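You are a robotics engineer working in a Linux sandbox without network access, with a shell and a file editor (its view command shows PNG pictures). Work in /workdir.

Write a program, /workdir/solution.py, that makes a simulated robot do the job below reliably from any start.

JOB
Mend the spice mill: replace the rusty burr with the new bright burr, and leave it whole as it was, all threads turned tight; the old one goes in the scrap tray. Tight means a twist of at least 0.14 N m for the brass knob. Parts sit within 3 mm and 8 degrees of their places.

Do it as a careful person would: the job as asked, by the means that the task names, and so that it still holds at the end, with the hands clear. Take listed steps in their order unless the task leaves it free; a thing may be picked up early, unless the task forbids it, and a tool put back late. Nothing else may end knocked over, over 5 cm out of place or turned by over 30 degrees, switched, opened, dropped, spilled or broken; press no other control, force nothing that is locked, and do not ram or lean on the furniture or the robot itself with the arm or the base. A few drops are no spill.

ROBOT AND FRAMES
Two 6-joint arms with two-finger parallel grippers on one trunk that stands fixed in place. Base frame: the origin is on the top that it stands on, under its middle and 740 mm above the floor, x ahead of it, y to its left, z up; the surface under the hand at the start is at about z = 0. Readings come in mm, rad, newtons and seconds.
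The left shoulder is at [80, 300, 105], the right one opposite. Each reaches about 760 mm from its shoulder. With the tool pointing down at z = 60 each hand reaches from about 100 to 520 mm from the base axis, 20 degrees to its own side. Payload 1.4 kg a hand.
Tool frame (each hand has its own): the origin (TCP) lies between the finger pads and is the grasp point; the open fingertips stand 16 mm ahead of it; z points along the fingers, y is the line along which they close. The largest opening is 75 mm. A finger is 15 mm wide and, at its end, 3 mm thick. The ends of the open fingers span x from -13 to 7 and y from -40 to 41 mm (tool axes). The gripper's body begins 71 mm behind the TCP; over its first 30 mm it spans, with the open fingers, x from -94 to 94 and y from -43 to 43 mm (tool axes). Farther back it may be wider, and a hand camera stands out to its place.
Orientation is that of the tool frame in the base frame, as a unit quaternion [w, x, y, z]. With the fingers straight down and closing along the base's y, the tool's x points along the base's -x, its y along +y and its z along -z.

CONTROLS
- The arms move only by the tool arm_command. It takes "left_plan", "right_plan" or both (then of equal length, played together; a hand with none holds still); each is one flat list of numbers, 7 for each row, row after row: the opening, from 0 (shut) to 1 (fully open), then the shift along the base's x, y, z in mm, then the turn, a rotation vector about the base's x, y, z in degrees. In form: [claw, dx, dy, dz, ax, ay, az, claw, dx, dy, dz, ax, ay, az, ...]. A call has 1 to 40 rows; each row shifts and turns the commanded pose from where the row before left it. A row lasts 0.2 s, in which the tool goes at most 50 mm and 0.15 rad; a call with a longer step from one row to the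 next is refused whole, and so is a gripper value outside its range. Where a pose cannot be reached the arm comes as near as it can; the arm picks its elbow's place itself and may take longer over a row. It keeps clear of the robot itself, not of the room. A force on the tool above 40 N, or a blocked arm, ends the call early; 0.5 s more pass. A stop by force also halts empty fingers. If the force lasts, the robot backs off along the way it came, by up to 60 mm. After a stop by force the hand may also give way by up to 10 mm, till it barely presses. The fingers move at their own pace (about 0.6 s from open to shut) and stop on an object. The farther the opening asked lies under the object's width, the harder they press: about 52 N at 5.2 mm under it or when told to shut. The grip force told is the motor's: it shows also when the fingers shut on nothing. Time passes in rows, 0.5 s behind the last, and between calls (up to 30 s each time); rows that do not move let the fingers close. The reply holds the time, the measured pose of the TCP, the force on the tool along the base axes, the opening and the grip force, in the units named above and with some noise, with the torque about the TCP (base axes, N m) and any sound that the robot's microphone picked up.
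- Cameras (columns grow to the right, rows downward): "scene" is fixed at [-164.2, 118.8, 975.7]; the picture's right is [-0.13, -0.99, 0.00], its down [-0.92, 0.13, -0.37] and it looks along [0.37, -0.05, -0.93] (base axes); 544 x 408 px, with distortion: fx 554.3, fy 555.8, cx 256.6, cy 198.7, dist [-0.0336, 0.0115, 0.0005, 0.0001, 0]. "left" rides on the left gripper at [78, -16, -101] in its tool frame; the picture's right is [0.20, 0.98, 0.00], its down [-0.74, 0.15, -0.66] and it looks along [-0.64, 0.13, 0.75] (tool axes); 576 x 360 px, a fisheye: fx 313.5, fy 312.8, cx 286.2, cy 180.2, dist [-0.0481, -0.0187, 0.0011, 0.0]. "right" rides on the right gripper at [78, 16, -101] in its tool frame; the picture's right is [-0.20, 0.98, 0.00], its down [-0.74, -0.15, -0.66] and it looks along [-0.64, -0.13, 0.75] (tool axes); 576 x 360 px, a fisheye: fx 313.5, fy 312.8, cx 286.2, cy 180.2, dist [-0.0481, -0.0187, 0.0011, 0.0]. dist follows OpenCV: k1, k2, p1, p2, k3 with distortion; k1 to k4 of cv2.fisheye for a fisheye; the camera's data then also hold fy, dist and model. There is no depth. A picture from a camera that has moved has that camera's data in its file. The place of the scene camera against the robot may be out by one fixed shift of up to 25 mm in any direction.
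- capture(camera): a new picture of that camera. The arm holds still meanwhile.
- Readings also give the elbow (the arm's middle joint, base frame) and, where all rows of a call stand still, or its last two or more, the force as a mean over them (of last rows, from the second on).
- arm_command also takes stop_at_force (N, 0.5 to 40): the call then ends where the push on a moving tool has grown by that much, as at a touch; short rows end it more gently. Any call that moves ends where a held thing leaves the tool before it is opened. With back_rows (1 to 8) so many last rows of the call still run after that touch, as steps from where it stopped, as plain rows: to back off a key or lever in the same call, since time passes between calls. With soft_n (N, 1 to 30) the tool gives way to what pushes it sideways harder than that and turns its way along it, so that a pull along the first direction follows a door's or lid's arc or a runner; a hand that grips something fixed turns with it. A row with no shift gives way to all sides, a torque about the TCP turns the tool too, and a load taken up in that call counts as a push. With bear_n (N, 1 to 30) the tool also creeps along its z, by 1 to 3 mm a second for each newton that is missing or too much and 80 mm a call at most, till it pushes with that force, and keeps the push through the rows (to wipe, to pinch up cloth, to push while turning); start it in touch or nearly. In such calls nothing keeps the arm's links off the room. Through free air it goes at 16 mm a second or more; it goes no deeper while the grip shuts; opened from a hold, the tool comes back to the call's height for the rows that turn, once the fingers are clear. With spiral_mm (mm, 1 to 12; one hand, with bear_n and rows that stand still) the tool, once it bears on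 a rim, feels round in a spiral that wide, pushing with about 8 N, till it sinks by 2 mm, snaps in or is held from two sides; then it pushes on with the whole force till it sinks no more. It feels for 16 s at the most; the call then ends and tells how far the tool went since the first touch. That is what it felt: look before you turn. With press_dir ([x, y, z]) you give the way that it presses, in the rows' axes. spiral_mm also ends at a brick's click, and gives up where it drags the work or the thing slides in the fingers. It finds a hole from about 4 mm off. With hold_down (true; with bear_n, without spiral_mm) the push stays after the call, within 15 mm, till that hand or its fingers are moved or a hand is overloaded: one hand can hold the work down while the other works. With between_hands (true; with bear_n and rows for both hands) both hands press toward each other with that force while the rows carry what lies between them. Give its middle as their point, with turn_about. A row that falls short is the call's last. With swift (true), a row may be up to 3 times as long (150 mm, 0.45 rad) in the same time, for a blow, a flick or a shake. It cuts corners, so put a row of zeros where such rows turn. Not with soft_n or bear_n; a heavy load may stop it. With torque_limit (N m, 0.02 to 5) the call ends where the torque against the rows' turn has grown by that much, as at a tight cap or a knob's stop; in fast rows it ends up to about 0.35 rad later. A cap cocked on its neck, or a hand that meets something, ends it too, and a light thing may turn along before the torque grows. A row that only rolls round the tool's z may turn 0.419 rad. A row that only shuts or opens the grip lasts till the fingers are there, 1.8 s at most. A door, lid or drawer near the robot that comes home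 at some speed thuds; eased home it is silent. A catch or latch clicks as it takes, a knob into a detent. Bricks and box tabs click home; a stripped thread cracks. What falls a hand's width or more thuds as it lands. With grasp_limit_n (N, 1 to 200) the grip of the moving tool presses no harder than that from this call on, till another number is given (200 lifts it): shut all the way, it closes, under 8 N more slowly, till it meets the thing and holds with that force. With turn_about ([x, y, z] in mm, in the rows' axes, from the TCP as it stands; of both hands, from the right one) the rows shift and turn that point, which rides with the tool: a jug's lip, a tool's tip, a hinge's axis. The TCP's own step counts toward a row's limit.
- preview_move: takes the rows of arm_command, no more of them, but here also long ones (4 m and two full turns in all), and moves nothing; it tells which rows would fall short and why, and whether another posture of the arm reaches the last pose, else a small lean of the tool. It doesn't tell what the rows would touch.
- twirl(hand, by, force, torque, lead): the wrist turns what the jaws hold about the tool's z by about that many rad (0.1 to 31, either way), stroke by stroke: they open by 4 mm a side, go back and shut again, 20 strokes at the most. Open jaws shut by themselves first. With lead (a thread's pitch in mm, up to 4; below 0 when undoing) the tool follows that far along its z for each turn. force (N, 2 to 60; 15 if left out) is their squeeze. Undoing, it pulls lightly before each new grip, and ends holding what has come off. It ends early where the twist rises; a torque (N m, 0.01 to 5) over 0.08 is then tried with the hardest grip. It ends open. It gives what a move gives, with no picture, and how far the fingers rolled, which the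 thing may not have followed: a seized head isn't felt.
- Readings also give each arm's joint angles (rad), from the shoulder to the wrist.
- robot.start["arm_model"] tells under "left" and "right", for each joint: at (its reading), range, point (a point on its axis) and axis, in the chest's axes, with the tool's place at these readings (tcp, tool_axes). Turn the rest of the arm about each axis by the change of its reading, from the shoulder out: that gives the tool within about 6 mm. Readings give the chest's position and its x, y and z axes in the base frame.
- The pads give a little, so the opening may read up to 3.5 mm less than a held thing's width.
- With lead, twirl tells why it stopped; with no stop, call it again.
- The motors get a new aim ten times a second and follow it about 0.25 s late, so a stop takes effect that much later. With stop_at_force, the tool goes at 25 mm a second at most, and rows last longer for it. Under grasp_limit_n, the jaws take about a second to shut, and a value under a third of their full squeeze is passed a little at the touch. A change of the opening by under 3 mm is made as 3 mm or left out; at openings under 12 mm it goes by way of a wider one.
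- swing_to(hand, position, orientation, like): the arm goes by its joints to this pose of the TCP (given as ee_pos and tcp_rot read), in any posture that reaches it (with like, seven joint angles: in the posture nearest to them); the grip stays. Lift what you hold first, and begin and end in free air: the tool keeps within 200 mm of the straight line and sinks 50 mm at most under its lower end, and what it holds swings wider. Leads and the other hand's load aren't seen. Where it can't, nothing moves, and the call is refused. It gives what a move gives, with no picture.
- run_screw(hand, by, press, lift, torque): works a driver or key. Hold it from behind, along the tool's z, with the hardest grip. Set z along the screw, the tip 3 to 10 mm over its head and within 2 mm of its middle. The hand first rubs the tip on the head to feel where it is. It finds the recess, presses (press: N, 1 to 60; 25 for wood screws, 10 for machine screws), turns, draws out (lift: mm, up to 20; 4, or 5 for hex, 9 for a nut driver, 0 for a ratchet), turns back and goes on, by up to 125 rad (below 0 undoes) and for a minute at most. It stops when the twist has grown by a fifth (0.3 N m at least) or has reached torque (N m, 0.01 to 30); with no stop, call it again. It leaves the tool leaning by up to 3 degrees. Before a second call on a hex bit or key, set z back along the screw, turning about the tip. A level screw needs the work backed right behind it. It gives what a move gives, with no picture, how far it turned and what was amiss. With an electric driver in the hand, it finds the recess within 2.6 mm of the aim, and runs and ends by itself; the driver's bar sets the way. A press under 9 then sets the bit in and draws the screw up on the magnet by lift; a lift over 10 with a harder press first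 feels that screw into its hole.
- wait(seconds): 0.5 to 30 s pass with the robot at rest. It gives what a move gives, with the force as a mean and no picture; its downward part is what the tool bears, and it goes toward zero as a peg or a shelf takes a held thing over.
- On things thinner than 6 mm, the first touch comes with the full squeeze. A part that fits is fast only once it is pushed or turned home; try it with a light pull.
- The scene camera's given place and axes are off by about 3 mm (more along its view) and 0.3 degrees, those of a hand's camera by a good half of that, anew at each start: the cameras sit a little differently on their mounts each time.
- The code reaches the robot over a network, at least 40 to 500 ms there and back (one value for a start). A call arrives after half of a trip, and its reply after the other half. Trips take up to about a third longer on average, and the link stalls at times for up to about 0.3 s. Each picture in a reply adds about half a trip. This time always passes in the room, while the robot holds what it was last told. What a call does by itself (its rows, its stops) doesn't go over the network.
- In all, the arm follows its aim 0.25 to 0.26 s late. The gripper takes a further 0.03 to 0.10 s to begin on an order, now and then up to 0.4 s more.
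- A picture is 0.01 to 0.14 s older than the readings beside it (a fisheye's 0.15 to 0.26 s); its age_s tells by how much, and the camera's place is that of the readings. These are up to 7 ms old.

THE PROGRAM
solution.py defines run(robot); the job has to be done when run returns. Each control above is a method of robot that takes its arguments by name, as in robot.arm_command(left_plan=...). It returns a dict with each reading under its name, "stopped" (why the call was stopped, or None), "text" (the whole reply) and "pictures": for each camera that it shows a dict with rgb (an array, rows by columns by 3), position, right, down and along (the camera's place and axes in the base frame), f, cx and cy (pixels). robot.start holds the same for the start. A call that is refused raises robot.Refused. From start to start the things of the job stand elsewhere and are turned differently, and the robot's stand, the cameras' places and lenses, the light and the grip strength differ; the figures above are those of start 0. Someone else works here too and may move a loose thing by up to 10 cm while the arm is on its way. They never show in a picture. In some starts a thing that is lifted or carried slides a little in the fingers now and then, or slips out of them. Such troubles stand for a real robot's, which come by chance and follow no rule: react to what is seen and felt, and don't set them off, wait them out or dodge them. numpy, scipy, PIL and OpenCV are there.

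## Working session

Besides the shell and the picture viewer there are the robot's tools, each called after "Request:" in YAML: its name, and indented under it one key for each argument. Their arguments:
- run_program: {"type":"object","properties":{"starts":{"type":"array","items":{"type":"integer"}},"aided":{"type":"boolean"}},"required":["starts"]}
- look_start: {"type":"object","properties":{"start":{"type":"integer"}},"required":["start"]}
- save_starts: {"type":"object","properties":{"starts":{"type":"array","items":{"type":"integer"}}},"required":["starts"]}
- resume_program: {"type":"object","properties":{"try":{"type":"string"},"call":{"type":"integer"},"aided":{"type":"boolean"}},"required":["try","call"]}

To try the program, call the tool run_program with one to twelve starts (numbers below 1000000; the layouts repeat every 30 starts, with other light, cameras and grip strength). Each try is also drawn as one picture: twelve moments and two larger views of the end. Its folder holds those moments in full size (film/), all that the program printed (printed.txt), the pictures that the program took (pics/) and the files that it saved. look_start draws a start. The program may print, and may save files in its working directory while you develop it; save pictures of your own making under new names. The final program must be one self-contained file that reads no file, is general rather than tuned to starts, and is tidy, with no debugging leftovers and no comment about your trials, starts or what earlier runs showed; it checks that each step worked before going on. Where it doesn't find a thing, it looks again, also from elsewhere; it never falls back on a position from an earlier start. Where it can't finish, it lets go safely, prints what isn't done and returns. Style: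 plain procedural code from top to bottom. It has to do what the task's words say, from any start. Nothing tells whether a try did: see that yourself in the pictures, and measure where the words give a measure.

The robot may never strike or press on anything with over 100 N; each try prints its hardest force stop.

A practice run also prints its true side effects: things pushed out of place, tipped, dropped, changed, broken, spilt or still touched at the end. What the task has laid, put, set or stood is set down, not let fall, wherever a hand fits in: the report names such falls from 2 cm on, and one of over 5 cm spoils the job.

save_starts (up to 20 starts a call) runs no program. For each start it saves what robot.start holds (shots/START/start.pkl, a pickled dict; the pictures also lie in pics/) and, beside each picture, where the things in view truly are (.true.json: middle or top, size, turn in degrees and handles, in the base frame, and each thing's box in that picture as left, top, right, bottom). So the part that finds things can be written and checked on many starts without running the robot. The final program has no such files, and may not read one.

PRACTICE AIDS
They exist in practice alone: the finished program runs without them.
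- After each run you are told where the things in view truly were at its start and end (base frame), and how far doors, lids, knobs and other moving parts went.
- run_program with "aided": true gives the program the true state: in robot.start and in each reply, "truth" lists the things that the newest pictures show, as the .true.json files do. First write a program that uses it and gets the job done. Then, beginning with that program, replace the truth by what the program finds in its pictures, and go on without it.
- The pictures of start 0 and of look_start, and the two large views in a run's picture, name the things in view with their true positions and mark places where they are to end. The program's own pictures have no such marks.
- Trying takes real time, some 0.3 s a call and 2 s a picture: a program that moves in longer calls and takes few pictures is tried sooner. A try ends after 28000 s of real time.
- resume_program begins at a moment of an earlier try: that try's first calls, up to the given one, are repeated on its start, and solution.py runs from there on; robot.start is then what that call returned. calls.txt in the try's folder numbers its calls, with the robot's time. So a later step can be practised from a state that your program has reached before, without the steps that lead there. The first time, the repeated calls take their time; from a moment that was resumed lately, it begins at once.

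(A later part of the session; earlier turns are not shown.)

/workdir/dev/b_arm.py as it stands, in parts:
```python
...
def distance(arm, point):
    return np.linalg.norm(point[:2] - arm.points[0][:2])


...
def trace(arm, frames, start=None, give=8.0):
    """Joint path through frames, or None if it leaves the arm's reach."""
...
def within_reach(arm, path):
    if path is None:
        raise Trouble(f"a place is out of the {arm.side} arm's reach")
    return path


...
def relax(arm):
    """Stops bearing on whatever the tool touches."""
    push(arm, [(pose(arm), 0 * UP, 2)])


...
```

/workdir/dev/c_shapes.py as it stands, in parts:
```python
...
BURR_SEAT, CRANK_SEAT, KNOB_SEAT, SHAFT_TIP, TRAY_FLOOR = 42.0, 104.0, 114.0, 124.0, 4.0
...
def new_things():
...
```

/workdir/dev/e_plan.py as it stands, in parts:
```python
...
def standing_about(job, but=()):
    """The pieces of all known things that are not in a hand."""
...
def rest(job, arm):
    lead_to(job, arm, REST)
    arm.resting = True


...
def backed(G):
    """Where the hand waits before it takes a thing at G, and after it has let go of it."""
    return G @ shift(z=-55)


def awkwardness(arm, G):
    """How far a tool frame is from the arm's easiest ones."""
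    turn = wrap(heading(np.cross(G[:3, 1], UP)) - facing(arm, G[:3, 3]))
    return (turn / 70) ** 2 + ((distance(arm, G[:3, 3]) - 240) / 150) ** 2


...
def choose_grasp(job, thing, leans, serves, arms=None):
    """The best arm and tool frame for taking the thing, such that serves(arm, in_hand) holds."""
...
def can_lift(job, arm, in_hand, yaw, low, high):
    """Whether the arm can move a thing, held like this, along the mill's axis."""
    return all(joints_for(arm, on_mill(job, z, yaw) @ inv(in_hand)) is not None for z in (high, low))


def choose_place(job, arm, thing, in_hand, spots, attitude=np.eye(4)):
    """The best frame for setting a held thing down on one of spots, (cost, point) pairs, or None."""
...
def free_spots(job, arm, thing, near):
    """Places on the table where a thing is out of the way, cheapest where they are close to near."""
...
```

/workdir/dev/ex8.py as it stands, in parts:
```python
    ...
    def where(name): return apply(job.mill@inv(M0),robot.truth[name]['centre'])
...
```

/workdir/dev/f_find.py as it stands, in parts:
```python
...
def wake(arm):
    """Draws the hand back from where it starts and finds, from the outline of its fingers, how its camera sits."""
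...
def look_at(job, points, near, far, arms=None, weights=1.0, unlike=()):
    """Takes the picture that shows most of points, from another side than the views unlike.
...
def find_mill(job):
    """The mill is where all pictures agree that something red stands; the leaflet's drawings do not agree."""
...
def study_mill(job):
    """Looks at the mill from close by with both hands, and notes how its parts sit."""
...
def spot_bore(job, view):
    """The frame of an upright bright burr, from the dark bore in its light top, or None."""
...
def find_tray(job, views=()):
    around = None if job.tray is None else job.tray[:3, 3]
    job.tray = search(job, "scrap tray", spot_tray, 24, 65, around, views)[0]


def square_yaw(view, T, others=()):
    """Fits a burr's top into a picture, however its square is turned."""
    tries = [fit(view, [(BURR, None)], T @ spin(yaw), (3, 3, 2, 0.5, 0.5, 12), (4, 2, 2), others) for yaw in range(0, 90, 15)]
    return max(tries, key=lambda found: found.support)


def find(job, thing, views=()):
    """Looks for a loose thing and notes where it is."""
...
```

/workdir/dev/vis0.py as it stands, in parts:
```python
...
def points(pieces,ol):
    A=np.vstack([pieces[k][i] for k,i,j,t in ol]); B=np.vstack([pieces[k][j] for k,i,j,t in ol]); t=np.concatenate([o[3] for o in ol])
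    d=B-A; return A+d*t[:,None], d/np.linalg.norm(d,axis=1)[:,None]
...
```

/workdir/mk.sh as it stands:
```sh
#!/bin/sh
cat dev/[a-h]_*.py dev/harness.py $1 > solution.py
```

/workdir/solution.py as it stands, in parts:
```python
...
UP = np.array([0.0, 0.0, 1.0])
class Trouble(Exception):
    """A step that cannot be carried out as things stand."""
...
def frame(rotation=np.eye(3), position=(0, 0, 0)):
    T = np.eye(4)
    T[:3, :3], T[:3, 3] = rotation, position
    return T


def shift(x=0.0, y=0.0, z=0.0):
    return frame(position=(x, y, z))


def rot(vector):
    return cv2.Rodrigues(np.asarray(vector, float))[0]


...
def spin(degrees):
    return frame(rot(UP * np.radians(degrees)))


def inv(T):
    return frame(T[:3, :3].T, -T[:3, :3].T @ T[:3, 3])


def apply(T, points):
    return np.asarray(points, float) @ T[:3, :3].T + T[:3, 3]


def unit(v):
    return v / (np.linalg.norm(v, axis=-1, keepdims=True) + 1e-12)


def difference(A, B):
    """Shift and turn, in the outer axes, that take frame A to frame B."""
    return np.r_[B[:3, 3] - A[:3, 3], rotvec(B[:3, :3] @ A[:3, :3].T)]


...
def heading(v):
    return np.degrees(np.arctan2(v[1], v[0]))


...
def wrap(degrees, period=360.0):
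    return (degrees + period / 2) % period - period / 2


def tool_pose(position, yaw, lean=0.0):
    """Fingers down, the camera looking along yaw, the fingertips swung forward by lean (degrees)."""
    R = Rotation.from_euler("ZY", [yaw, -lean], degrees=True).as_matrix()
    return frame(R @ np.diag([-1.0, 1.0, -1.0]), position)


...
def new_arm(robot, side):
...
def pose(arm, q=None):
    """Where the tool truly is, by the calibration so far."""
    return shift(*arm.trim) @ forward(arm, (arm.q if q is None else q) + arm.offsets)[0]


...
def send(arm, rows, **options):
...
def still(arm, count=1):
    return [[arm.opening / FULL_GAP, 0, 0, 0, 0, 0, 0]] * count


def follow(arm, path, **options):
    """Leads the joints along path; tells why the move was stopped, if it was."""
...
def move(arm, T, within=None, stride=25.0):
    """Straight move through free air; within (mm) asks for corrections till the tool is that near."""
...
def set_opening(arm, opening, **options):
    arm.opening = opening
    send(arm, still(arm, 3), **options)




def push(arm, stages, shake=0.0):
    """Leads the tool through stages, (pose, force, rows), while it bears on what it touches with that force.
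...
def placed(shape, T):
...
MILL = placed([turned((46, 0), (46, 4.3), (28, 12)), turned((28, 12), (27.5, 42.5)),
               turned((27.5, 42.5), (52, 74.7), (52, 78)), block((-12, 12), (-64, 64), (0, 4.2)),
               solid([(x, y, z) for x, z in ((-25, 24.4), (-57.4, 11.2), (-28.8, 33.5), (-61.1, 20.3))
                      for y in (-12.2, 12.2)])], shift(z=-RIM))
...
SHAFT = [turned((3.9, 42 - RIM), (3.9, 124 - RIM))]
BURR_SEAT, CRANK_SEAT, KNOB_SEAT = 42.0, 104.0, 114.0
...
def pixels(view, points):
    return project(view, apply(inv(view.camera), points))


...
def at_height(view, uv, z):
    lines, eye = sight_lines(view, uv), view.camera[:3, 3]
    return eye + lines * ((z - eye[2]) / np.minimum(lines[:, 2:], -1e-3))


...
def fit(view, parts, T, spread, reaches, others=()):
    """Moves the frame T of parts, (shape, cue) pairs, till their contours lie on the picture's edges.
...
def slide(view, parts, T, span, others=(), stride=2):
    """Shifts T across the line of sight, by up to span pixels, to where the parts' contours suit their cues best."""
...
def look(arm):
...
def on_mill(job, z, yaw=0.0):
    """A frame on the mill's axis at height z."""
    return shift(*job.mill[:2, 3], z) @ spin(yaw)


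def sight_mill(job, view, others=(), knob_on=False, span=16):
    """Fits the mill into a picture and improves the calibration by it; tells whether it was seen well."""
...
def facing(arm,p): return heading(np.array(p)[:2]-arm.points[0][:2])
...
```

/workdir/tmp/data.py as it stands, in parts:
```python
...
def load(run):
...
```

```bash
cd /workdir; cat > dev/g_hand.py <<'E'
# ---------------------------------------------------------------- taking things and setting them down

def relocate(job, thing, view):
    """Corrects a loose thing's frame by a close picture; tells whether the thing is about where it was noted."""
    others = placed(MILL, job.mill) + standing_about(job, [thing])
    if thing is job.things.bright:
        T = spot_bore(job, view)
        if T is None:
            return False
        found = square_yaw(view, T, others)
        found.T = found.T @ spin(90 * round(wrap(heading(thing.T[:3, 0]) - heading(found.T[:3, 0])) / 90))
    else:
        T = slide(view, thing.parts, thing.T, 24, others + view.hidden)[0]
        T[:3, 3] = at_height(view, pixels(view, T[:3, 3]), thing.T[2, 3])[0]
        found = fit(view, thing.parts, T, (6, 6, 3, 0.5, 0.5, 8), (8, 6, 4, 2, 2), others)
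    if found.support < 0.45 or found.count < 25:
        return False
    thing.T = found.T
    return True


def in_hand_look(job, arm):
    """Measures how the load sits in the fingers, where it may have slid."""
    view, thing = look(arm), arm.load
    reaches = (8, 6, 4, 2, 2, 2) if thing.parts[0][1] else (2, 2, 2, 2)
    tries = []
    for sunk, swung in [(0, 0)] + [(z, a) for z in (-3, 0, 3, 6, 10) for a in (-16, -8, 0, 8, 16)]:
        T = shift(z=-sunk) @ view.tool @ frame(rot([0, np.radians(swung), 0])) @ thing.in_hand
        tries.append(fit(view, thing.parts, T, (3, 3, 3, 3, 3, 6), reaches))
        if tries[0].support > 0.8:
            break
    found = max(tries, key=lambda one: one.support * min(one.count, 0.8 * tries[0].count + 1))
    if found.support > 0.5:
        thing.in_hand = inv(view.tool) @ found.T
    return found


def foot(arm):
    """The frame of the thing in the hand."""
    return pose(arm) @ arm.load.in_hand


def holder(job, thing):
    return next((arm for arm in job.arms if arm.load is thing), None)


def close_on(arm, thing, width, force=200):
    set_opening(arm, 0, grasp_limit_n=force)
    if abs(arm.gap - width) > 6:
        set_opening(arm, width + 20)
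        raise Trouble(f"the fingers did not close on the {thing.name}")


def take_hold(arm, thing):
    thing.in_hand, thing.width, arm.load = inv(pose(arm)) @ thing.T, arm.gap, thing


def pick(job, thing, leans, serves, arms=None):
    """Takes a thing in such a way that serves(arm, in_hand) holds; gives the arm."""
    for _ in range(5):
        if thing.T is None:
            find(job, thing)
        grasp, noted = choose_grasp(job, thing, leans, serves, arms), thing.T
        if grasp is None:
            raise Trouble(f"no hand can take the {thing.name} as it stands")
        arm = grasp.arm
        set_opening(arm, grasp.width + 20)
        go(job, arm, backed(noted @ inv(grasp.in_hand)), give=13)
        view = look(arm)
        if thing.mounted:
            sight_mill(job, view)
        elif not relocate(job, thing, view):
            thing.T, thing.last_seen = None, noted[:3, 3]
            continue
        change = difference(noted, thing.T)
        if thing.mounted or np.linalg.norm(change[:3]) < 12 and np.linalg.norm(change[3:]) < 0.25:
            G = thing.T @ inv(grasp.in_hand)
            move(arm, G @ shift(z=-24), within=1.2)
            push(arm, [(G, 0 * UP, 6)])
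            relax(arm)
            close_on(arm, thing, grasp.width)
            take_hold(arm, thing)
            return arm
    raise Trouble(f"the {thing.name} is not where it was seen")


def lift(arm, rise):
    """Draws the load straight up."""
    start = pose(arm)
    for pull in (0.5, 4, 8):
        push(arm, [(shift(z=rise) @ start, pull * UP, int(rise / 7) + 2)])
        if pose(arm)[2, 3] > start[2, 3] + rise - 7:
            arm.load.mounted = False
            return
    raise Trouble(f"the {arm.load.name} does not come up")


def lower(arm, T):
    """Lowers the load to T, or a little farther, till it rests; gives its height above T."""
    for depth in (1, 6, 11):
        goal = shift(z=-depth) @ T @ inv(arm.load.in_hand)
        push(arm, [(goal, 0 * UP, int((pose(arm)[2, 3] - goal[2, 3]) / 6) + 3), (goal, -3 * UP, 2)])
        if pose(arm)[2, 3] - pose(arm, arm.q + arm.lead)[2, 3] > 2.5:
            break
    relax(arm)
    return foot(arm)[2, 3] - T[2, 3]


def let_go(arm):
    thing = arm.load
    thing.T, arm.load = foot(arm), None
    set_opening(arm, thing.width + 20)
    move(arm, backed(pose(arm)), stride=12, give=30)


def set_down(job, arm, T):
    """Stands the load at T and checks that it has stayed there."""
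    thing = arm.load
    go(job, arm, shift(z=28) @ T @ inv(thing.in_hand), give=12)
    in_hand_look(job, arm)
    move(arm, shift(z=14) @ T @ inv(thing.in_hand), within=2, give=15)
    if lower(arm, T) > 10:
        lift(arm, 30)
        raise Trouble(f"something is in the way of the {thing.name}")
    let_go(arm)
    if not relocate(job, thing, look(arm)):
        thing.T, thing.last_seen = None, T[:3, 3]


def place_for(job, arm, thing, in_hand):
    near = thing.T[:3, 3]
    return choose_place(job, arm, thing, in_hand, free_spots(job, arm, thing, near))


def park(job, arm):
    T = place_for(job, arm, arm.load, arm.load.in_hand)
    if T is None:
        raise Trouble(f"there is no free place for the {arm.load.name}")
    set_down(job, arm, T)


E
cat > dev/h_job.py <<'E'
# ---------------------------------------------------------------- the knob and its thread

PITCH, STROKE, THREAD_START = 1.25, 100.0, 122.0
KNOB_IN_HAND = inv(tool_pose((0, 0, 19), 0))
OFFSETS = [(0, 0), (0, 0), (2.5, 0), (-1.3, 2.2), (-1.3, -2.2), (-2.5, 0), (1.3, 2.2), (1.3, -2.2)]


def nearest_arm(job):
    return min(job.arms, key=lambda arm: distance(arm, job.mill[:3, 3]))


def turning(job, in_hand, z, first, last, pitch=0.0):
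    """Tool frames that turn a thing about the mill's axis from yaw first to yaw last."""
    yaws = np.linspace(first, last, int(abs(last - first) / 7.5) + 2)[1:]
    return [on_mill(job, z + pitch * (yaw - first) / 360, yaw) @ inv(in_hand) for yaw in yaws]


def regrip(job, arm, yaw, force):
    """Turns the open fingers round the knob to yaw and shuts them on it."""
    knob, ahead = job.things.knob, facing(arm, job.mill[:3, 3])
    now = ahead + wrap(heading(-pose(arm)[:3, 0]) - ahead)
    if abs(now - yaw) > 20:
        follow(arm, within_reach(arm, trace(arm, turning(job, KNOB_IN_HAND, knob.T[2, 3], now, yaw))))
    move(arm, on_mill(job, knob.T[2, 3], yaw) @ inv(KNOB_IN_HAND), within=1.5, stride=10)
    close_on(arm, knob, 30, force)


def reach_knob(job, arm, yaw):
    set_opening(arm, 44)
    go(job, arm, on_mill(job, job.things.knob.T[2, 3] + 32, yaw) @ inv(KNOB_IN_HAND), give=20)
    sight_mill(job, look(arm))


def comes_up(arm):
    """Pulls lightly; tells whether what the fingers hold has come along."""
    start = pose(arm)
    push(arm, [(shift(z=3) @ start, 2.5 * UP, 4)])
    return pose(arm)[2, 3] - start[2, 3] > 3.5


def unscrew_knob(job):
    knob = job.things.knob
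    if knob.T is None:
        find(job, knob)
    if knob.mounted:
        arm = nearest_arm(job)
        ahead = facing(arm, job.mill[:3, 3])
        reach_knob(job, arm, ahead - STROKE)
        for _ in range(20):
            regrip(job, arm, ahead - STROKE, 200)
            z = knob.T[2, 3]
            push(arm, [(T, 1.0 * UP, 1) for T in turning(job, KNOB_IN_HAND, z, ahead - STROKE, ahead + STROKE, PITCH)])
            knob.T = on_mill(job, min(z + PITCH * STROKE / 180, THREAD_START))
            if pose(arm)[2, 3] > z + 19 + 5 or comes_up(arm):
                knob.T, knob.mounted = pose(arm) @ KNOB_IN_HAND, False
                take_hold(arm, knob)
                move(arm, shift(z=12) @ pose(arm), stride=5, give=20)
                break
            relax(arm)
            set_opening(arm, 44)
        else:
            raise Trouble("the knob does not come off")
    if holder(job, knob):
        park(job, holder(job, knob))


def start_thread(job, arm):
    """Sets the held knob on the shaft and turns it till the thread holds it."""
    knob, ahead = arm.load, facing(arm, job.mill[:3, 3])
    first, last = ahead + STROKE, ahead - STROKE
    go(job, arm, on_mill(job, 145, first) @ inv(KNOB_IN_HAND), give=20)
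    sight_mill(job, look(arm))
    for offset in OFFSETS:
        in_hand_look(job, arm)
        upright = frame(KNOB_IN_HAND[:3, :3], knob.in_hand[:3, 3])
        aside = shift(*offset)
        move(arm, aside @ on_mill(job, SHAFT_TIP + 5, first) @ inv(upright), within=0.8)
        touch = aside @ on_mill(job, SHAFT_TIP - 0.5, first) @ inv(upright)
        push(arm, [(touch, -3 * UP, 5), (touch, -3 * UP, 2)])
        z = foot(arm)[2, 3]
        push(arm, [(aside @ T, -3 * UP, 1) for T in turning(job, upright, z, first, last, PITCH)])
        relax(arm)
        if not comes_up(arm):
            relax(arm)
            knob.T, knob.mounted, arm.load = on_mill(job, THREAD_START - 0.7), True, None
            set_opening(arm, 44)
            return
        move(arm, on_mill(job, SHAFT_TIP + 10, last) @ inv(upright), stride=6, give=20)
        follow(arm, within_reach(arm, trace(arm, turning(job, upright, SHAFT_TIP + 10, last, first), give=20)))
    park(job, arm)
    raise Trouble("the knob does not catch its thread")


def tighten(job, arm):
    """Turns the knob on in small steps; tells whether the twist has grown to well above what is asked."""
    regrip(job, arm, facing(arm, job.mill[:3, 3]) + 60, 200)
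    twists = []
    while len(twists) < 24 and not (len(twists) > 2 and min(twists[-2:]) > 0.42):
        send(arm, [[0, 0, 0, 0, 0, 0, -1.25]] * 2 + still(arm, 2))
        twists.append(arm.twist)
    set_opening(arm, 44)
    return len(twists) < 24 or max(twists) > 0.5


def fit_knob(job):
    knob, arm = job.things.knob, nearest_arm(job)
    ahead = facing(arm, job.mill[:3, 3])
    if not knob.mounted:
        if arm.load is None:
            pick(job, knob, (0,), lambda *_: True, [arm])
            lift(arm, 25)
        start_thread(job, arm)
    else:
        reach_knob(job, arm, ahead + STROKE)
    for _ in range(24):
        regrip(job, arm, ahead + STROKE, 10)
        z = knob.T[2, 3]
        frames = turning(job, KNOB_IN_HAND, z, ahead + STROKE, ahead - STROKE, PITCH)
        stopped = push(arm, [(T, 0 * UP, 1) for T in frames], torque_limit=0.15)
        relax(arm)
        set_opening(arm, 44)
        knob.T = on_mill(job, max(z - PITCH * STROKE / 180, KNOB_SEAT))
        if (stopped and z < KNOB_SEAT + 2.5 or z <= KNOB_SEAT) and tighten(job, arm):
            knob.T = on_mill(job, KNOB_SEAT)
            move(arm, backed(pose(arm)), stride=12, give=40)
            return
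    raise Trouble("the knob does not get tight")


# ---------------------------------------------------------------- crank and burrs

def take_off_crank(job):
    crank = job.things.crank
    if crank.T is None:
        find(job, crank)
    if crank.mounted and not holder(job, crank):
        pick(job, crank, (0, 10, 20, 30),
             lambda arm, in_hand: can_lift(job, arm, in_hand, heading(crank.T[:3, 0]), CRANK_SEAT, SHAFT_TIP + 16))
    arm = holder(job, crank)
    if arm:
        lift(arm, max(SHAFT_TIP + 14 - foot(arm)[2, 3], 0))
        park(job, arm)


def scrap_rusty_burr(job):
    rusty = job.things.rusty
    find_tray(job)

    def place(arm, in_hand):
        return choose_place(job, arm, rusty, in_hand, [(0, job.tray[:3, 3] + TRAY_FLOOR * UP)])

    def serves(arm, in_hand):
        return can_lift(job, arm, in_hand, heading(rusty.T[:3, 0]), BURR_SEAT, SHAFT_TIP + 18) and place(arm, in_hand) is not None

    arm = holder(job, rusty) or pick(job, rusty, (20, 15, 25, 30, 35), serves)
    if rusty.mounted:
        lift(arm, SHAFT_TIP + 16 - foot(arm)[2, 3])
    T = place(arm, rusty.in_hand)
    if T is None:
        raise Trouble("the hand cannot get to the tray")
    set_down(job, arm, T)


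def seen_on_mill(job, thing):
    """Looks at a burr on the shaft from two sides; gives its height and yaw, or None if it is not there."""
    views, found = [], []
    top = [apply(on_mill(job, z, yaw), (25, 0, 0)) for z in (80, 120) for yaw in range(0, 360, 90)]
    for _ in range(4):
        views.append(look_at(job, top, 130, 330, [nearest_arm(job)], unlike=views)[0])
        sight_mill(job, views[-1])
        one = square_yaw(views[-1], on_mill(job, BURR_SEAT), placed(MILL[:1] + SHAFT, job.mill))
        found += [one.T] * (one.support > 0.5)
        if len(found) == 2:
            yaws = [wrap(heading(T[:3, 0]) - job.crank_yaw, 90) for T in found]
            if abs(yaws[0] - yaws[1]) < 5:
                return on_mill(job, np.mean([T[2, 3] for T in found]), job.crank_yaw + np.mean(yaws))
            found.pop(0)
    return None


def fit_burr(job):
    burr = job.things.bright

    def yaws(arm, in_hand):
        return [yaw for yaw in job.crank_yaw + np.arange(0, 360, 90) if can_lift(job, arm, in_hand, yaw, BURR_SEAT, SHAFT_TIP + 20)]

    if not burr.mounted:
        arm = holder(job, burr)
        if arm is None:
            arm = pick(job, burr, (18, 12, 24, 30, 36), yaws)
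            lift(arm, 25)
        yaw = min(yaws(arm, burr.in_hand) or [job.crank_yaw],
                  key=lambda yaw: awkwardness(arm, on_mill(job, 0, yaw) @ inv(burr.in_hand)))

        def at(z, offset=(0, 0)):
            return shift(*offset) @ on_mill(job, z, yaw) @ inv(burr.in_hand)

        go(job, arm, at(SHAFT_TIP + 22) @ shift(30, 0, -15), give=15)
        sight_mill(job, look(arm))
        for offset in OFFSETS:
            move(arm, at(SHAFT_TIP + 14), within=3)
            in_hand_look(job, arm)
            move(arm, at(SHAFT_TIP + 6, offset), within=0.7)
            push(arm, [(at(SHAFT_TIP - 4, offset), -1 * UP, 5), (at(SHAFT_TIP - 7, offset), -2 * UP, 3)])
            if foot(arm)[2, 3] < SHAFT_TIP - 6:
                break
        else:
            move(arm, at(SHAFT_TIP + 14))
            park(job, arm)
            raise Trouble("the bright burr does not go onto the shaft")
        if not -7 < lower(arm, on_mill(job, BURR_SEAT, yaw)) < 10:
            lift(arm, SHAFT_TIP + 16 - foot(arm)[2, 3])
            raise Trouble("the bright burr does not reach its seat")
        let_go(arm)
        burr.T, burr.mounted = on_mill(job, BURR_SEAT, yaw), True
    T = seen_on_mill(job, burr)
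    if T is None or abs(T[2, 3] - BURR_SEAT) > 3:
        raise Trouble("the bright burr is not seen in its seat")
    burr.T = on_mill(job, BURR_SEAT, heading(T[:3, 0]))


def fit_crank(job):
    """Dips one corner of the crank's eye beside the burr's square, draws it against the square and levels it."""
    crank, square_at = job.things.crank, heading(job.things.bright.T[:3, 0])
    arm = holder(job, crank)
    if arm is None:
        arm = pick(job, crank, (0, 10, 20, 30),
                   lambda arm, in_hand: can_lift(job, arm, in_hand, square_at, CRANK_SEAT, SHAFT_TIP + 16))
        lift(arm, 25)
    sx, sy = np.where(apply(inv(on_mill(job, 0, square_at)), arm.points[0])[:2] > 0, 1, -1)

    def at(z, yaw, out=0.0, dip=0.0):
        return on_mill(job, z, yaw) @ frame(rot(np.radians([-sy * dip, sx * dip, 0])), (sx * out, sy * out, 0)) @ inv(crank.in_hand)

    go(job, arm, at(SHAFT_TIP + 22, square_at), give=15)
    sight_mill(job, look(arm))
    for yaw in square_at + np.array([0, 0, 3, -3, 6, -6]):
        move(arm, at(SHAFT_TIP + 10, yaw), within=3)
        in_hand_look(job, arm)
        move(arm, at(SHAFT_TIP + 6, yaw, 1, 8), within=1.5)
        move(arm, at(SHAFT_TIP - 2, yaw, 2.3, 8), within=1)
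        inward = spin(yaw)[:3, :3] @ unit(np.array([-sx, -sy, 0]))
        push(arm, [(at(113.5, yaw, 2.3, 8), -3 * UP, 4), (at(113.5, yaw, 2.3, 8), -4 * UP, 2),
                   (at(112, yaw, -1.2, 8), 5 * inward - 4 * UP, 8), (at(107, yaw, -1, 4), 3 * inward - 5 * UP, 6),
                   (at(CRANK_SEAT, yaw), -6 * UP, 6)])
        if foot(arm)[2, 3] < CRANK_SEAT + 4:
            break
        push(arm, [(shift(z=12) @ pose(arm), 0 * UP, 4)])
    else:
        move(arm, at(SHAFT_TIP + 14, square_at))
        park(job, arm)
        raise Trouble("the crank does not go onto the burr's square")
    z = foot(arm)[2, 3]
    push(arm, [(T, -3 * UP, 2) for T in turning(job, crank.in_hand, z, heading(foot(arm)[:3, 0]), job.crank_yaw)])
    relax(arm)
    let_go(arm)
    crank.T, crank.mounted = on_mill(job, CRANK_SEAT, job.crank_yaw), True


# ---------------------------------------------------------------- the job

def new_job(robot):
    return SimpleNamespace(robot=robot, arms=[new_arm(robot, side) for side in ("left", "right")], things=new_things(),
                           mill=None, tray=None, crank_yaw=None, sightings=[], unknown=[])


def survey(job):
    views = find_mill(job) + study_mill(job)
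    find_tray(job, views)
    find(job, job.things.bright, views)
    job.unknown = []


def make_safe(job):
    for arm in job.arms:
        if not arm.resting:
            relax(arm)
            if arm.load is None:
                set_opening(arm, max(arm.gap, 50))


def attempt(job, step):
    for _ in range(5):
        try:
            return step(job)
        except Trouble as trouble:
            print(f"{trouble}; trying again")
            make_safe(job)
    raise Trouble(step.__name__)


def run(robot):
    job = new_job(robot)
    for arm in job.arms:
        wake(arm)
    for step in (survey, unscrew_knob, take_off_crank, scrap_rusty_burr, fit_burr, fit_crank, fit_knob):
        attempt(job, step)
    for arm in job.arms:
        rest(job, arm)


E
./mk.sh; python3 - <<'E'
import sys; sys.path.insert(0,'/workdir'); import os; os.chdir('/tmp')
import solution
E
```

```text
(no output)
```

```bash
cd /workdir && ls && wc -l dev/*.py && cat mk.sh && cat dev/a_geom.py dev/b_arm.py
```

```text
dbg.txt
dev
dev_old
mk.sh
pics
runs
shots
solution.py
start0
tmp
    78 dev/a_geom.py
   210 dev/b_arm.py
    99 dev/c_shapes.py
   217 dev/d_vision.py
   196 dev/e_plan.py
    17 dev/ex1.py
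    24 dev/ex10.py
    22 dev/ex11.py
    16 dev/ex12.py
    26 dev/ex13.py
    37 dev/ex14.py
    23 dev/ex15.py
     9 dev/ex16.py
    25 dev/ex2.py
    16 dev/ex3.py
    23 dev/ex4.py
    21 dev/ex5.py
    15 dev/ex6.py
    26 dev/ex7.py
    60 dev/ex8.py
    24 dev/ex9.py
   278 dev/f_find.py
   141 dev/g_hand.py
   301 dev/h_job.py
    90 dev/harness.py
    35 dev/lib0.py
    79 dev/vis0.py
  2108 total
#!/bin/sh
cat dev/[a-h]_*.py dev/harness.py $1 > solution.py
from types import SimpleNamespace

import cv2
import numpy as np
from scipy.optimize import least_squares
from scipy.spatial import ConvexHull
from scipy.spatial.transform import Rotation

UP = np.array([0.0, 0.0, 1.0])


class Trouble(Exception):
    """A step that cannot be carried out as things stand."""


# ---------------------------------------------------------------- frames (mm, rad)

def frame(rotation=np.eye(3), position=(0, 0, 0)):
    T = np.eye(4)
    T[:3, :3], T[:3, 3] = rotation, position
    return T


def shift(x=0.0, y=0.0, z=0.0):
    return frame(position=(x, y, z))


def rot(vector):
    return cv2.Rodrigues(np.asarray(vector, float))[0]


def rotvec(rotation):
    return Rotation.from_matrix(rotation).as_rotvec()


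def spin(degrees):
    return frame(rot(UP * np.radians(degrees)))


def inv(T):
    return frame(T[:3, :3].T, -T[:3, :3].T @ T[:3, 3])


def apply(T, points):
    return np.asarray(points, float) @ T[:3, :3].T + T[:3, 3]


def unit(v):
    return v / (np.linalg.norm(v, axis=-1, keepdims=True) + 1e-12)


def difference(A, B):
    """Shift and turn, in the outer axes, that take frame A to frame B."""
    return np.r_[B[:3, 3] - A[:3, 3], rotvec(B[:3, :3] @ A[:3, :3].T)]


def displaced(T, d):
    return frame(rot(d[3:]) @ T[:3, :3], T[:3, 3] + d[:3])


def heading(v):
    return np.degrees(np.arctan2(v[1], v[0]))


def tilt(T):
    return np.degrees(np.arccos(np.clip(T[2, 2], -1, 1)))


def wrap(degrees, period=360.0):
    return (degrees + period / 2) % period - period / 2


def tool_pose(position, yaw, lean=0.0):
    """Fingers down, the camera looking along yaw, the fingertips swung forward by lean (degrees)."""
    R = Rotation.from_euler("ZY", [yaw, -lean], degrees=True).as_matrix()
    return frame(R @ np.diag([-1.0, 1.0, -1.0]), position)


# ---------------------------------------------------------------- the arms

MOVING = [0, 1, 3, 4, 5, 6]
DEAD_BAND = np.array([0.008, 0.011, 0.016, 0.015, 0.014, 0.019])
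STIFFNESS = np.array([80.0, 80.0, 80.0, 10.0, 10.0, 7.0])
FULL_GAP = 75.0
CAMERA_MOUNT = {"left": frame(rot([-0.5994, -0.4881, 1.3039]), (77.8, -16.1, -101.2)),
                "right": frame(rot([-0.5152, -0.6325, 1.6899]), (77.5, 15.9, -100.4))}


def new_arm(robot, side):
    model = robot.start["arm_model"][side]
    chest = np.array(robot.start["chest position"])
    arm = SimpleNamespace(
        robot=robot, side=side,
        at=np.array(model["at"])[MOVING], limits=np.array(model["range"])[MOVING],
        points=np.array(model["point"])[MOVING] + chest, axes=unit(np.array(model["axis"])[MOVING]),
        tool=frame(Rotation.from_matrix(np.array(model["tool_axes"]).T).as_matrix(), model["tcp"] + chest),
        offsets=np.zeros(6), slack=np.zeros(6), lead=np.zeros(6), opening=FULL_GAP,
        mount=CAMERA_MOUNT[side], trim=np.zeros(3), load=None, resting=False)
    take_reading(arm, robot.start)
    return arm


def forward(arm, q):
    """The tool's frame and the Jacobian at joint angles q."""
    T = np.eye(4)
    axes, points = [], []
    for axis, point, angle in zip(arm.axes, arm.points, q - arm.at):
        axes.append(T[:3, :3] @ axis)
        points.append(apply(T, point))
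        R = rot(axis * angle)
        T = T @ frame(R, point - R @ point)
    T = T @ arm.tool
    return T, np.vstack([np.cross(axes, T[:3, 3] - np.array(points)).T, np.array(axes).T])


def inverse(arm, T, q, low=-np.inf, high=np.inf):
    """Joint angles from q on that give the frame T, and by how much (mm, degrees) they miss it.

    Where a joint meets its limit, the tool's place is kept and its orientation gives way.
    """
    scale = np.array([1, 1, 1, 25, 25, 25])
    for _ in range(40):
        now, J = forward(arm, q)
        error = difference(now, T)
        J = J * scale[:, None]
        for _ in range(2):
            step = np.linalg.solve(J.T @ J + 4 * np.eye(6), J.T @ (error * scale))
            J[:, ((q <= low) & (step < 0)) | ((q >= high) & (step > 0))] = 0
        if np.abs(step).max() < 1e-4:
            break
        q = np.clip(q + step * min(1.0, 0.4 / np.abs(step).max()), low, high)
    return q, np.linalg.norm(error[:3]), np.degrees(np.linalg.norm(error[3:]))


def take_reading(arm, reply):
    w, x, y, z = reply[arm.side + "_tcp_rot"]
    read = frame(Rotation.from_quat([x, y, z, w]).as_matrix(), reply[arm.side + "_ee_pos"])
    arm.q = inverse(arm, read, np.array(reply[arm.side + "_joint angles"])[MOVING])[0]
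    arm.gap = reply[arm.side + "_finger_gap"]
    arm.twist = reply[arm.side + "_wrist_torque"][2]
    arm.reply = reply


def pose(arm, q=None):
    """Where the tool truly is, by the calibration so far."""
    return shift(*arm.trim) @ forward(arm, (arm.q if q is None else q) + arm.offsets)[0]


def facing(arm, point):
    return heading(point[:2] - arm.points[0][:2])


def distance(arm, point):
    return np.linalg.norm(point[:2] - arm.points[0][:2])


def joints_for(arm, T, near=None, give=0.5):
    """Motor angles that truly put the tool at T, leaning by at most give degrees, or None."""
    if near is None:
        near = np.array([np.radians(facing(arm, T[:3, 3])) * arm.axes[0][2], 0.0, 1.8, 1.2, 1.57, 0.0])
    low, high = (arm.limits + (0.025, -0.025)).T + arm.offsets
    q, off, lean = inverse(arm, shift(*-arm.trim) @ T, near + arm.offsets, low, high)
    return q - arm.offsets if off < 3 and lean < give else None


def plan_rows(arm, path, opening, leads=None):
    """Rows that lead through the joint angles of path, each joint's aim leading it by its dead band."""
    rows, last, slack = [], arm.q, arm.slack
    aim = forward(arm, last + slack + arm.lead)[0]
    for k, q in enumerate(path):
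        slack = np.clip(slack + (q - last) * DEAD_BAND / 0.0015, -DEAD_BAND, DEAD_BAND)
        lead = 0 if leads is None else leads[k]
        wanted = forward(arm, np.clip(q + slack + lead, arm.limits[:, 0] + 0.004, arm.limits[:, 1] - 0.004))[0]
        step = difference(aim, wanted)
        parts = int(max(np.linalg.norm(step[:3]) / 48, np.linalg.norm(step[3:]) / 0.145)) + 1
        rows += [[opening / FULL_GAP, *step[:3] / parts, *np.degrees(step[3:]) / parts]] * parts
        aim, last = wanted, q
    return rows, slack


def send(arm, rows, **options):
    """Plays rows; tells why they were stopped, if they were. A load that has left the fingers is given up."""
    for first in range(0, len(rows), 40):
        flat = [float(v) for row in rows[first:first + 40] for v in row]
        take_reading(arm, arm.robot.arm_command(**{arm.side + "_plan": flat}, **options))
        stopped, load = arm.reply["stopped"], arm.load
        if stopped:
            arm.slack, arm.lead = np.zeros(6), np.zeros(6)
        if load and arm.gap < load.width - 8:
            load.T, load.last_seen, arm.load = None, pose(arm)[:3, 3], None
            raise Trouble(f"the {load.name} slipped out of the fingers")
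        if stopped:
            return stopped
    return None


def still(arm, count=1):
    return [[arm.opening / FULL_GAP, 0, 0, 0, 0, 0, 0]] * count


def follow(arm, path, **options):
    """Leads the joints along path through free air; tells why the move was stopped, if it was."""
    rows, slack = plan_rows(arm, path, arm.opening)
    stopped = send(arm, rows + still(arm), **options)
    if not stopped:
        arm.slack, arm.lead = np.clip(slack + path[-1] - arm.q, -DEAD_BAND, DEAD_BAND), np.zeros(6)
    return stopped


def trace(arm, frames, start=None, give=8.0):
    """Joint path through frames, or None if it leaves the arm's reach."""
    path = [arm.q if start is None else start]
    for T in frames:
        path.append(joints_for(arm, T, path[-1], give))
        if path[-1] is None:
            return None
    return path[1:]


def between(A, B, stride=25.0):
    """Frames on the straight way from A to B."""
    d = difference(A, B)
    count = int(max(np.linalg.norm(d[:3]) / stride, np.linalg.norm(d[3:]) / min(0.1, stride / 200))) + 1
    return [displaced(A, d * k / count) for k in range(1, count + 1)]


def within_reach(arm, path):
    if path is None:
        raise Trouble(f"a place is out of the {arm.side} arm's reach")
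    return path


def nudge(arm, q):
    """A small, slow correction toward the joint angles q."""
    wanted = np.abs(q - arm.q) > 0.002
    slack = np.where(wanted, np.sign(q - arm.q) * DEAD_BAND * 0.95, arm.slack * 0.6)
    goal = arm.q + wanted * (q - arm.q) * 0.9
    step = difference(forward(arm, arm.q + arm.slack + arm.lead)[0], forward(arm, goal + slack)[0])
    send(arm, [[arm.opening / FULL_GAP, *step[:3] * part, *np.degrees(step[3:]) * part]
               for part in (0.44, 0.31, 0.19, 0.06)] + still(arm))
    arm.slack, arm.lead = np.clip(slack + goal - arm.q, -DEAD_BAND, DEAD_BAND), np.zeros(6)


def move(arm, T, within=None, stride=25.0, give=8.0):
    """Straight move through free air; within (mm) asks for corrections till the tool is that near."""
    before = np.inf
    for attempt in range(6):
        path = within_reach(arm, trace(arm, between(pose(arm), T, stride), give=give))
        error = difference(pose(arm), pose(arm, path[-1]))
        size = max(np.linalg.norm(error[:3]), 80 * np.linalg.norm(error[3:]))
        if (attempt and within is None) or (within and size < within + 0.1 * attempt) or size > max(2.0, 0.8 * before):
            return
        if size < 8:
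            nudge(arm, path[-1])
        elif follow(arm, path):
            raise Trouble(f"the {arm.side} arm was stopped on its way")
        before = size


def push(arm, stages, **options):
    """Leads the tool through stages, (frame, force, rows), while it bears on what it touches with that force."""
    frames, forces, before, last = [], [], pose(arm), np.zeros(3)
    for T, force, count in stages:
        for part in np.arange(1, count + 1) / count:
            frames.append(displaced(before, difference(before, T) * part))
            forces.append(last + (force - last) * part)
        before, last = T, force
    path = within_reach(arm, trace(arm, frames))
    fading = np.maximum(1 - np.arange(1, len(path) + 1) / stages[0][2], 0)
    leads = [forward(arm, q)[1][:3].T @ force / 1000 / STIFFNESS + arm.lead * rest
             for q, force, rest in zip(path, forces, fading)]
    rows, slack = plan_rows(arm, path, arm.opening, leads)
    stopped = send(arm, rows + still(arm), **options)
    if not stopped:
        arm.slack, arm.lead = slack, leads[-1] + path[-1] - arm.q
    return stopped


def relax(arm):
    """Stops bearing on whatever the tool touches."""
    push(arm, [(pose(arm), 0 * UP, 2)])


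def set_opening(arm, opening, **options):
    arm.opening = opening
    send(arm, still(arm, 3), **options)
```

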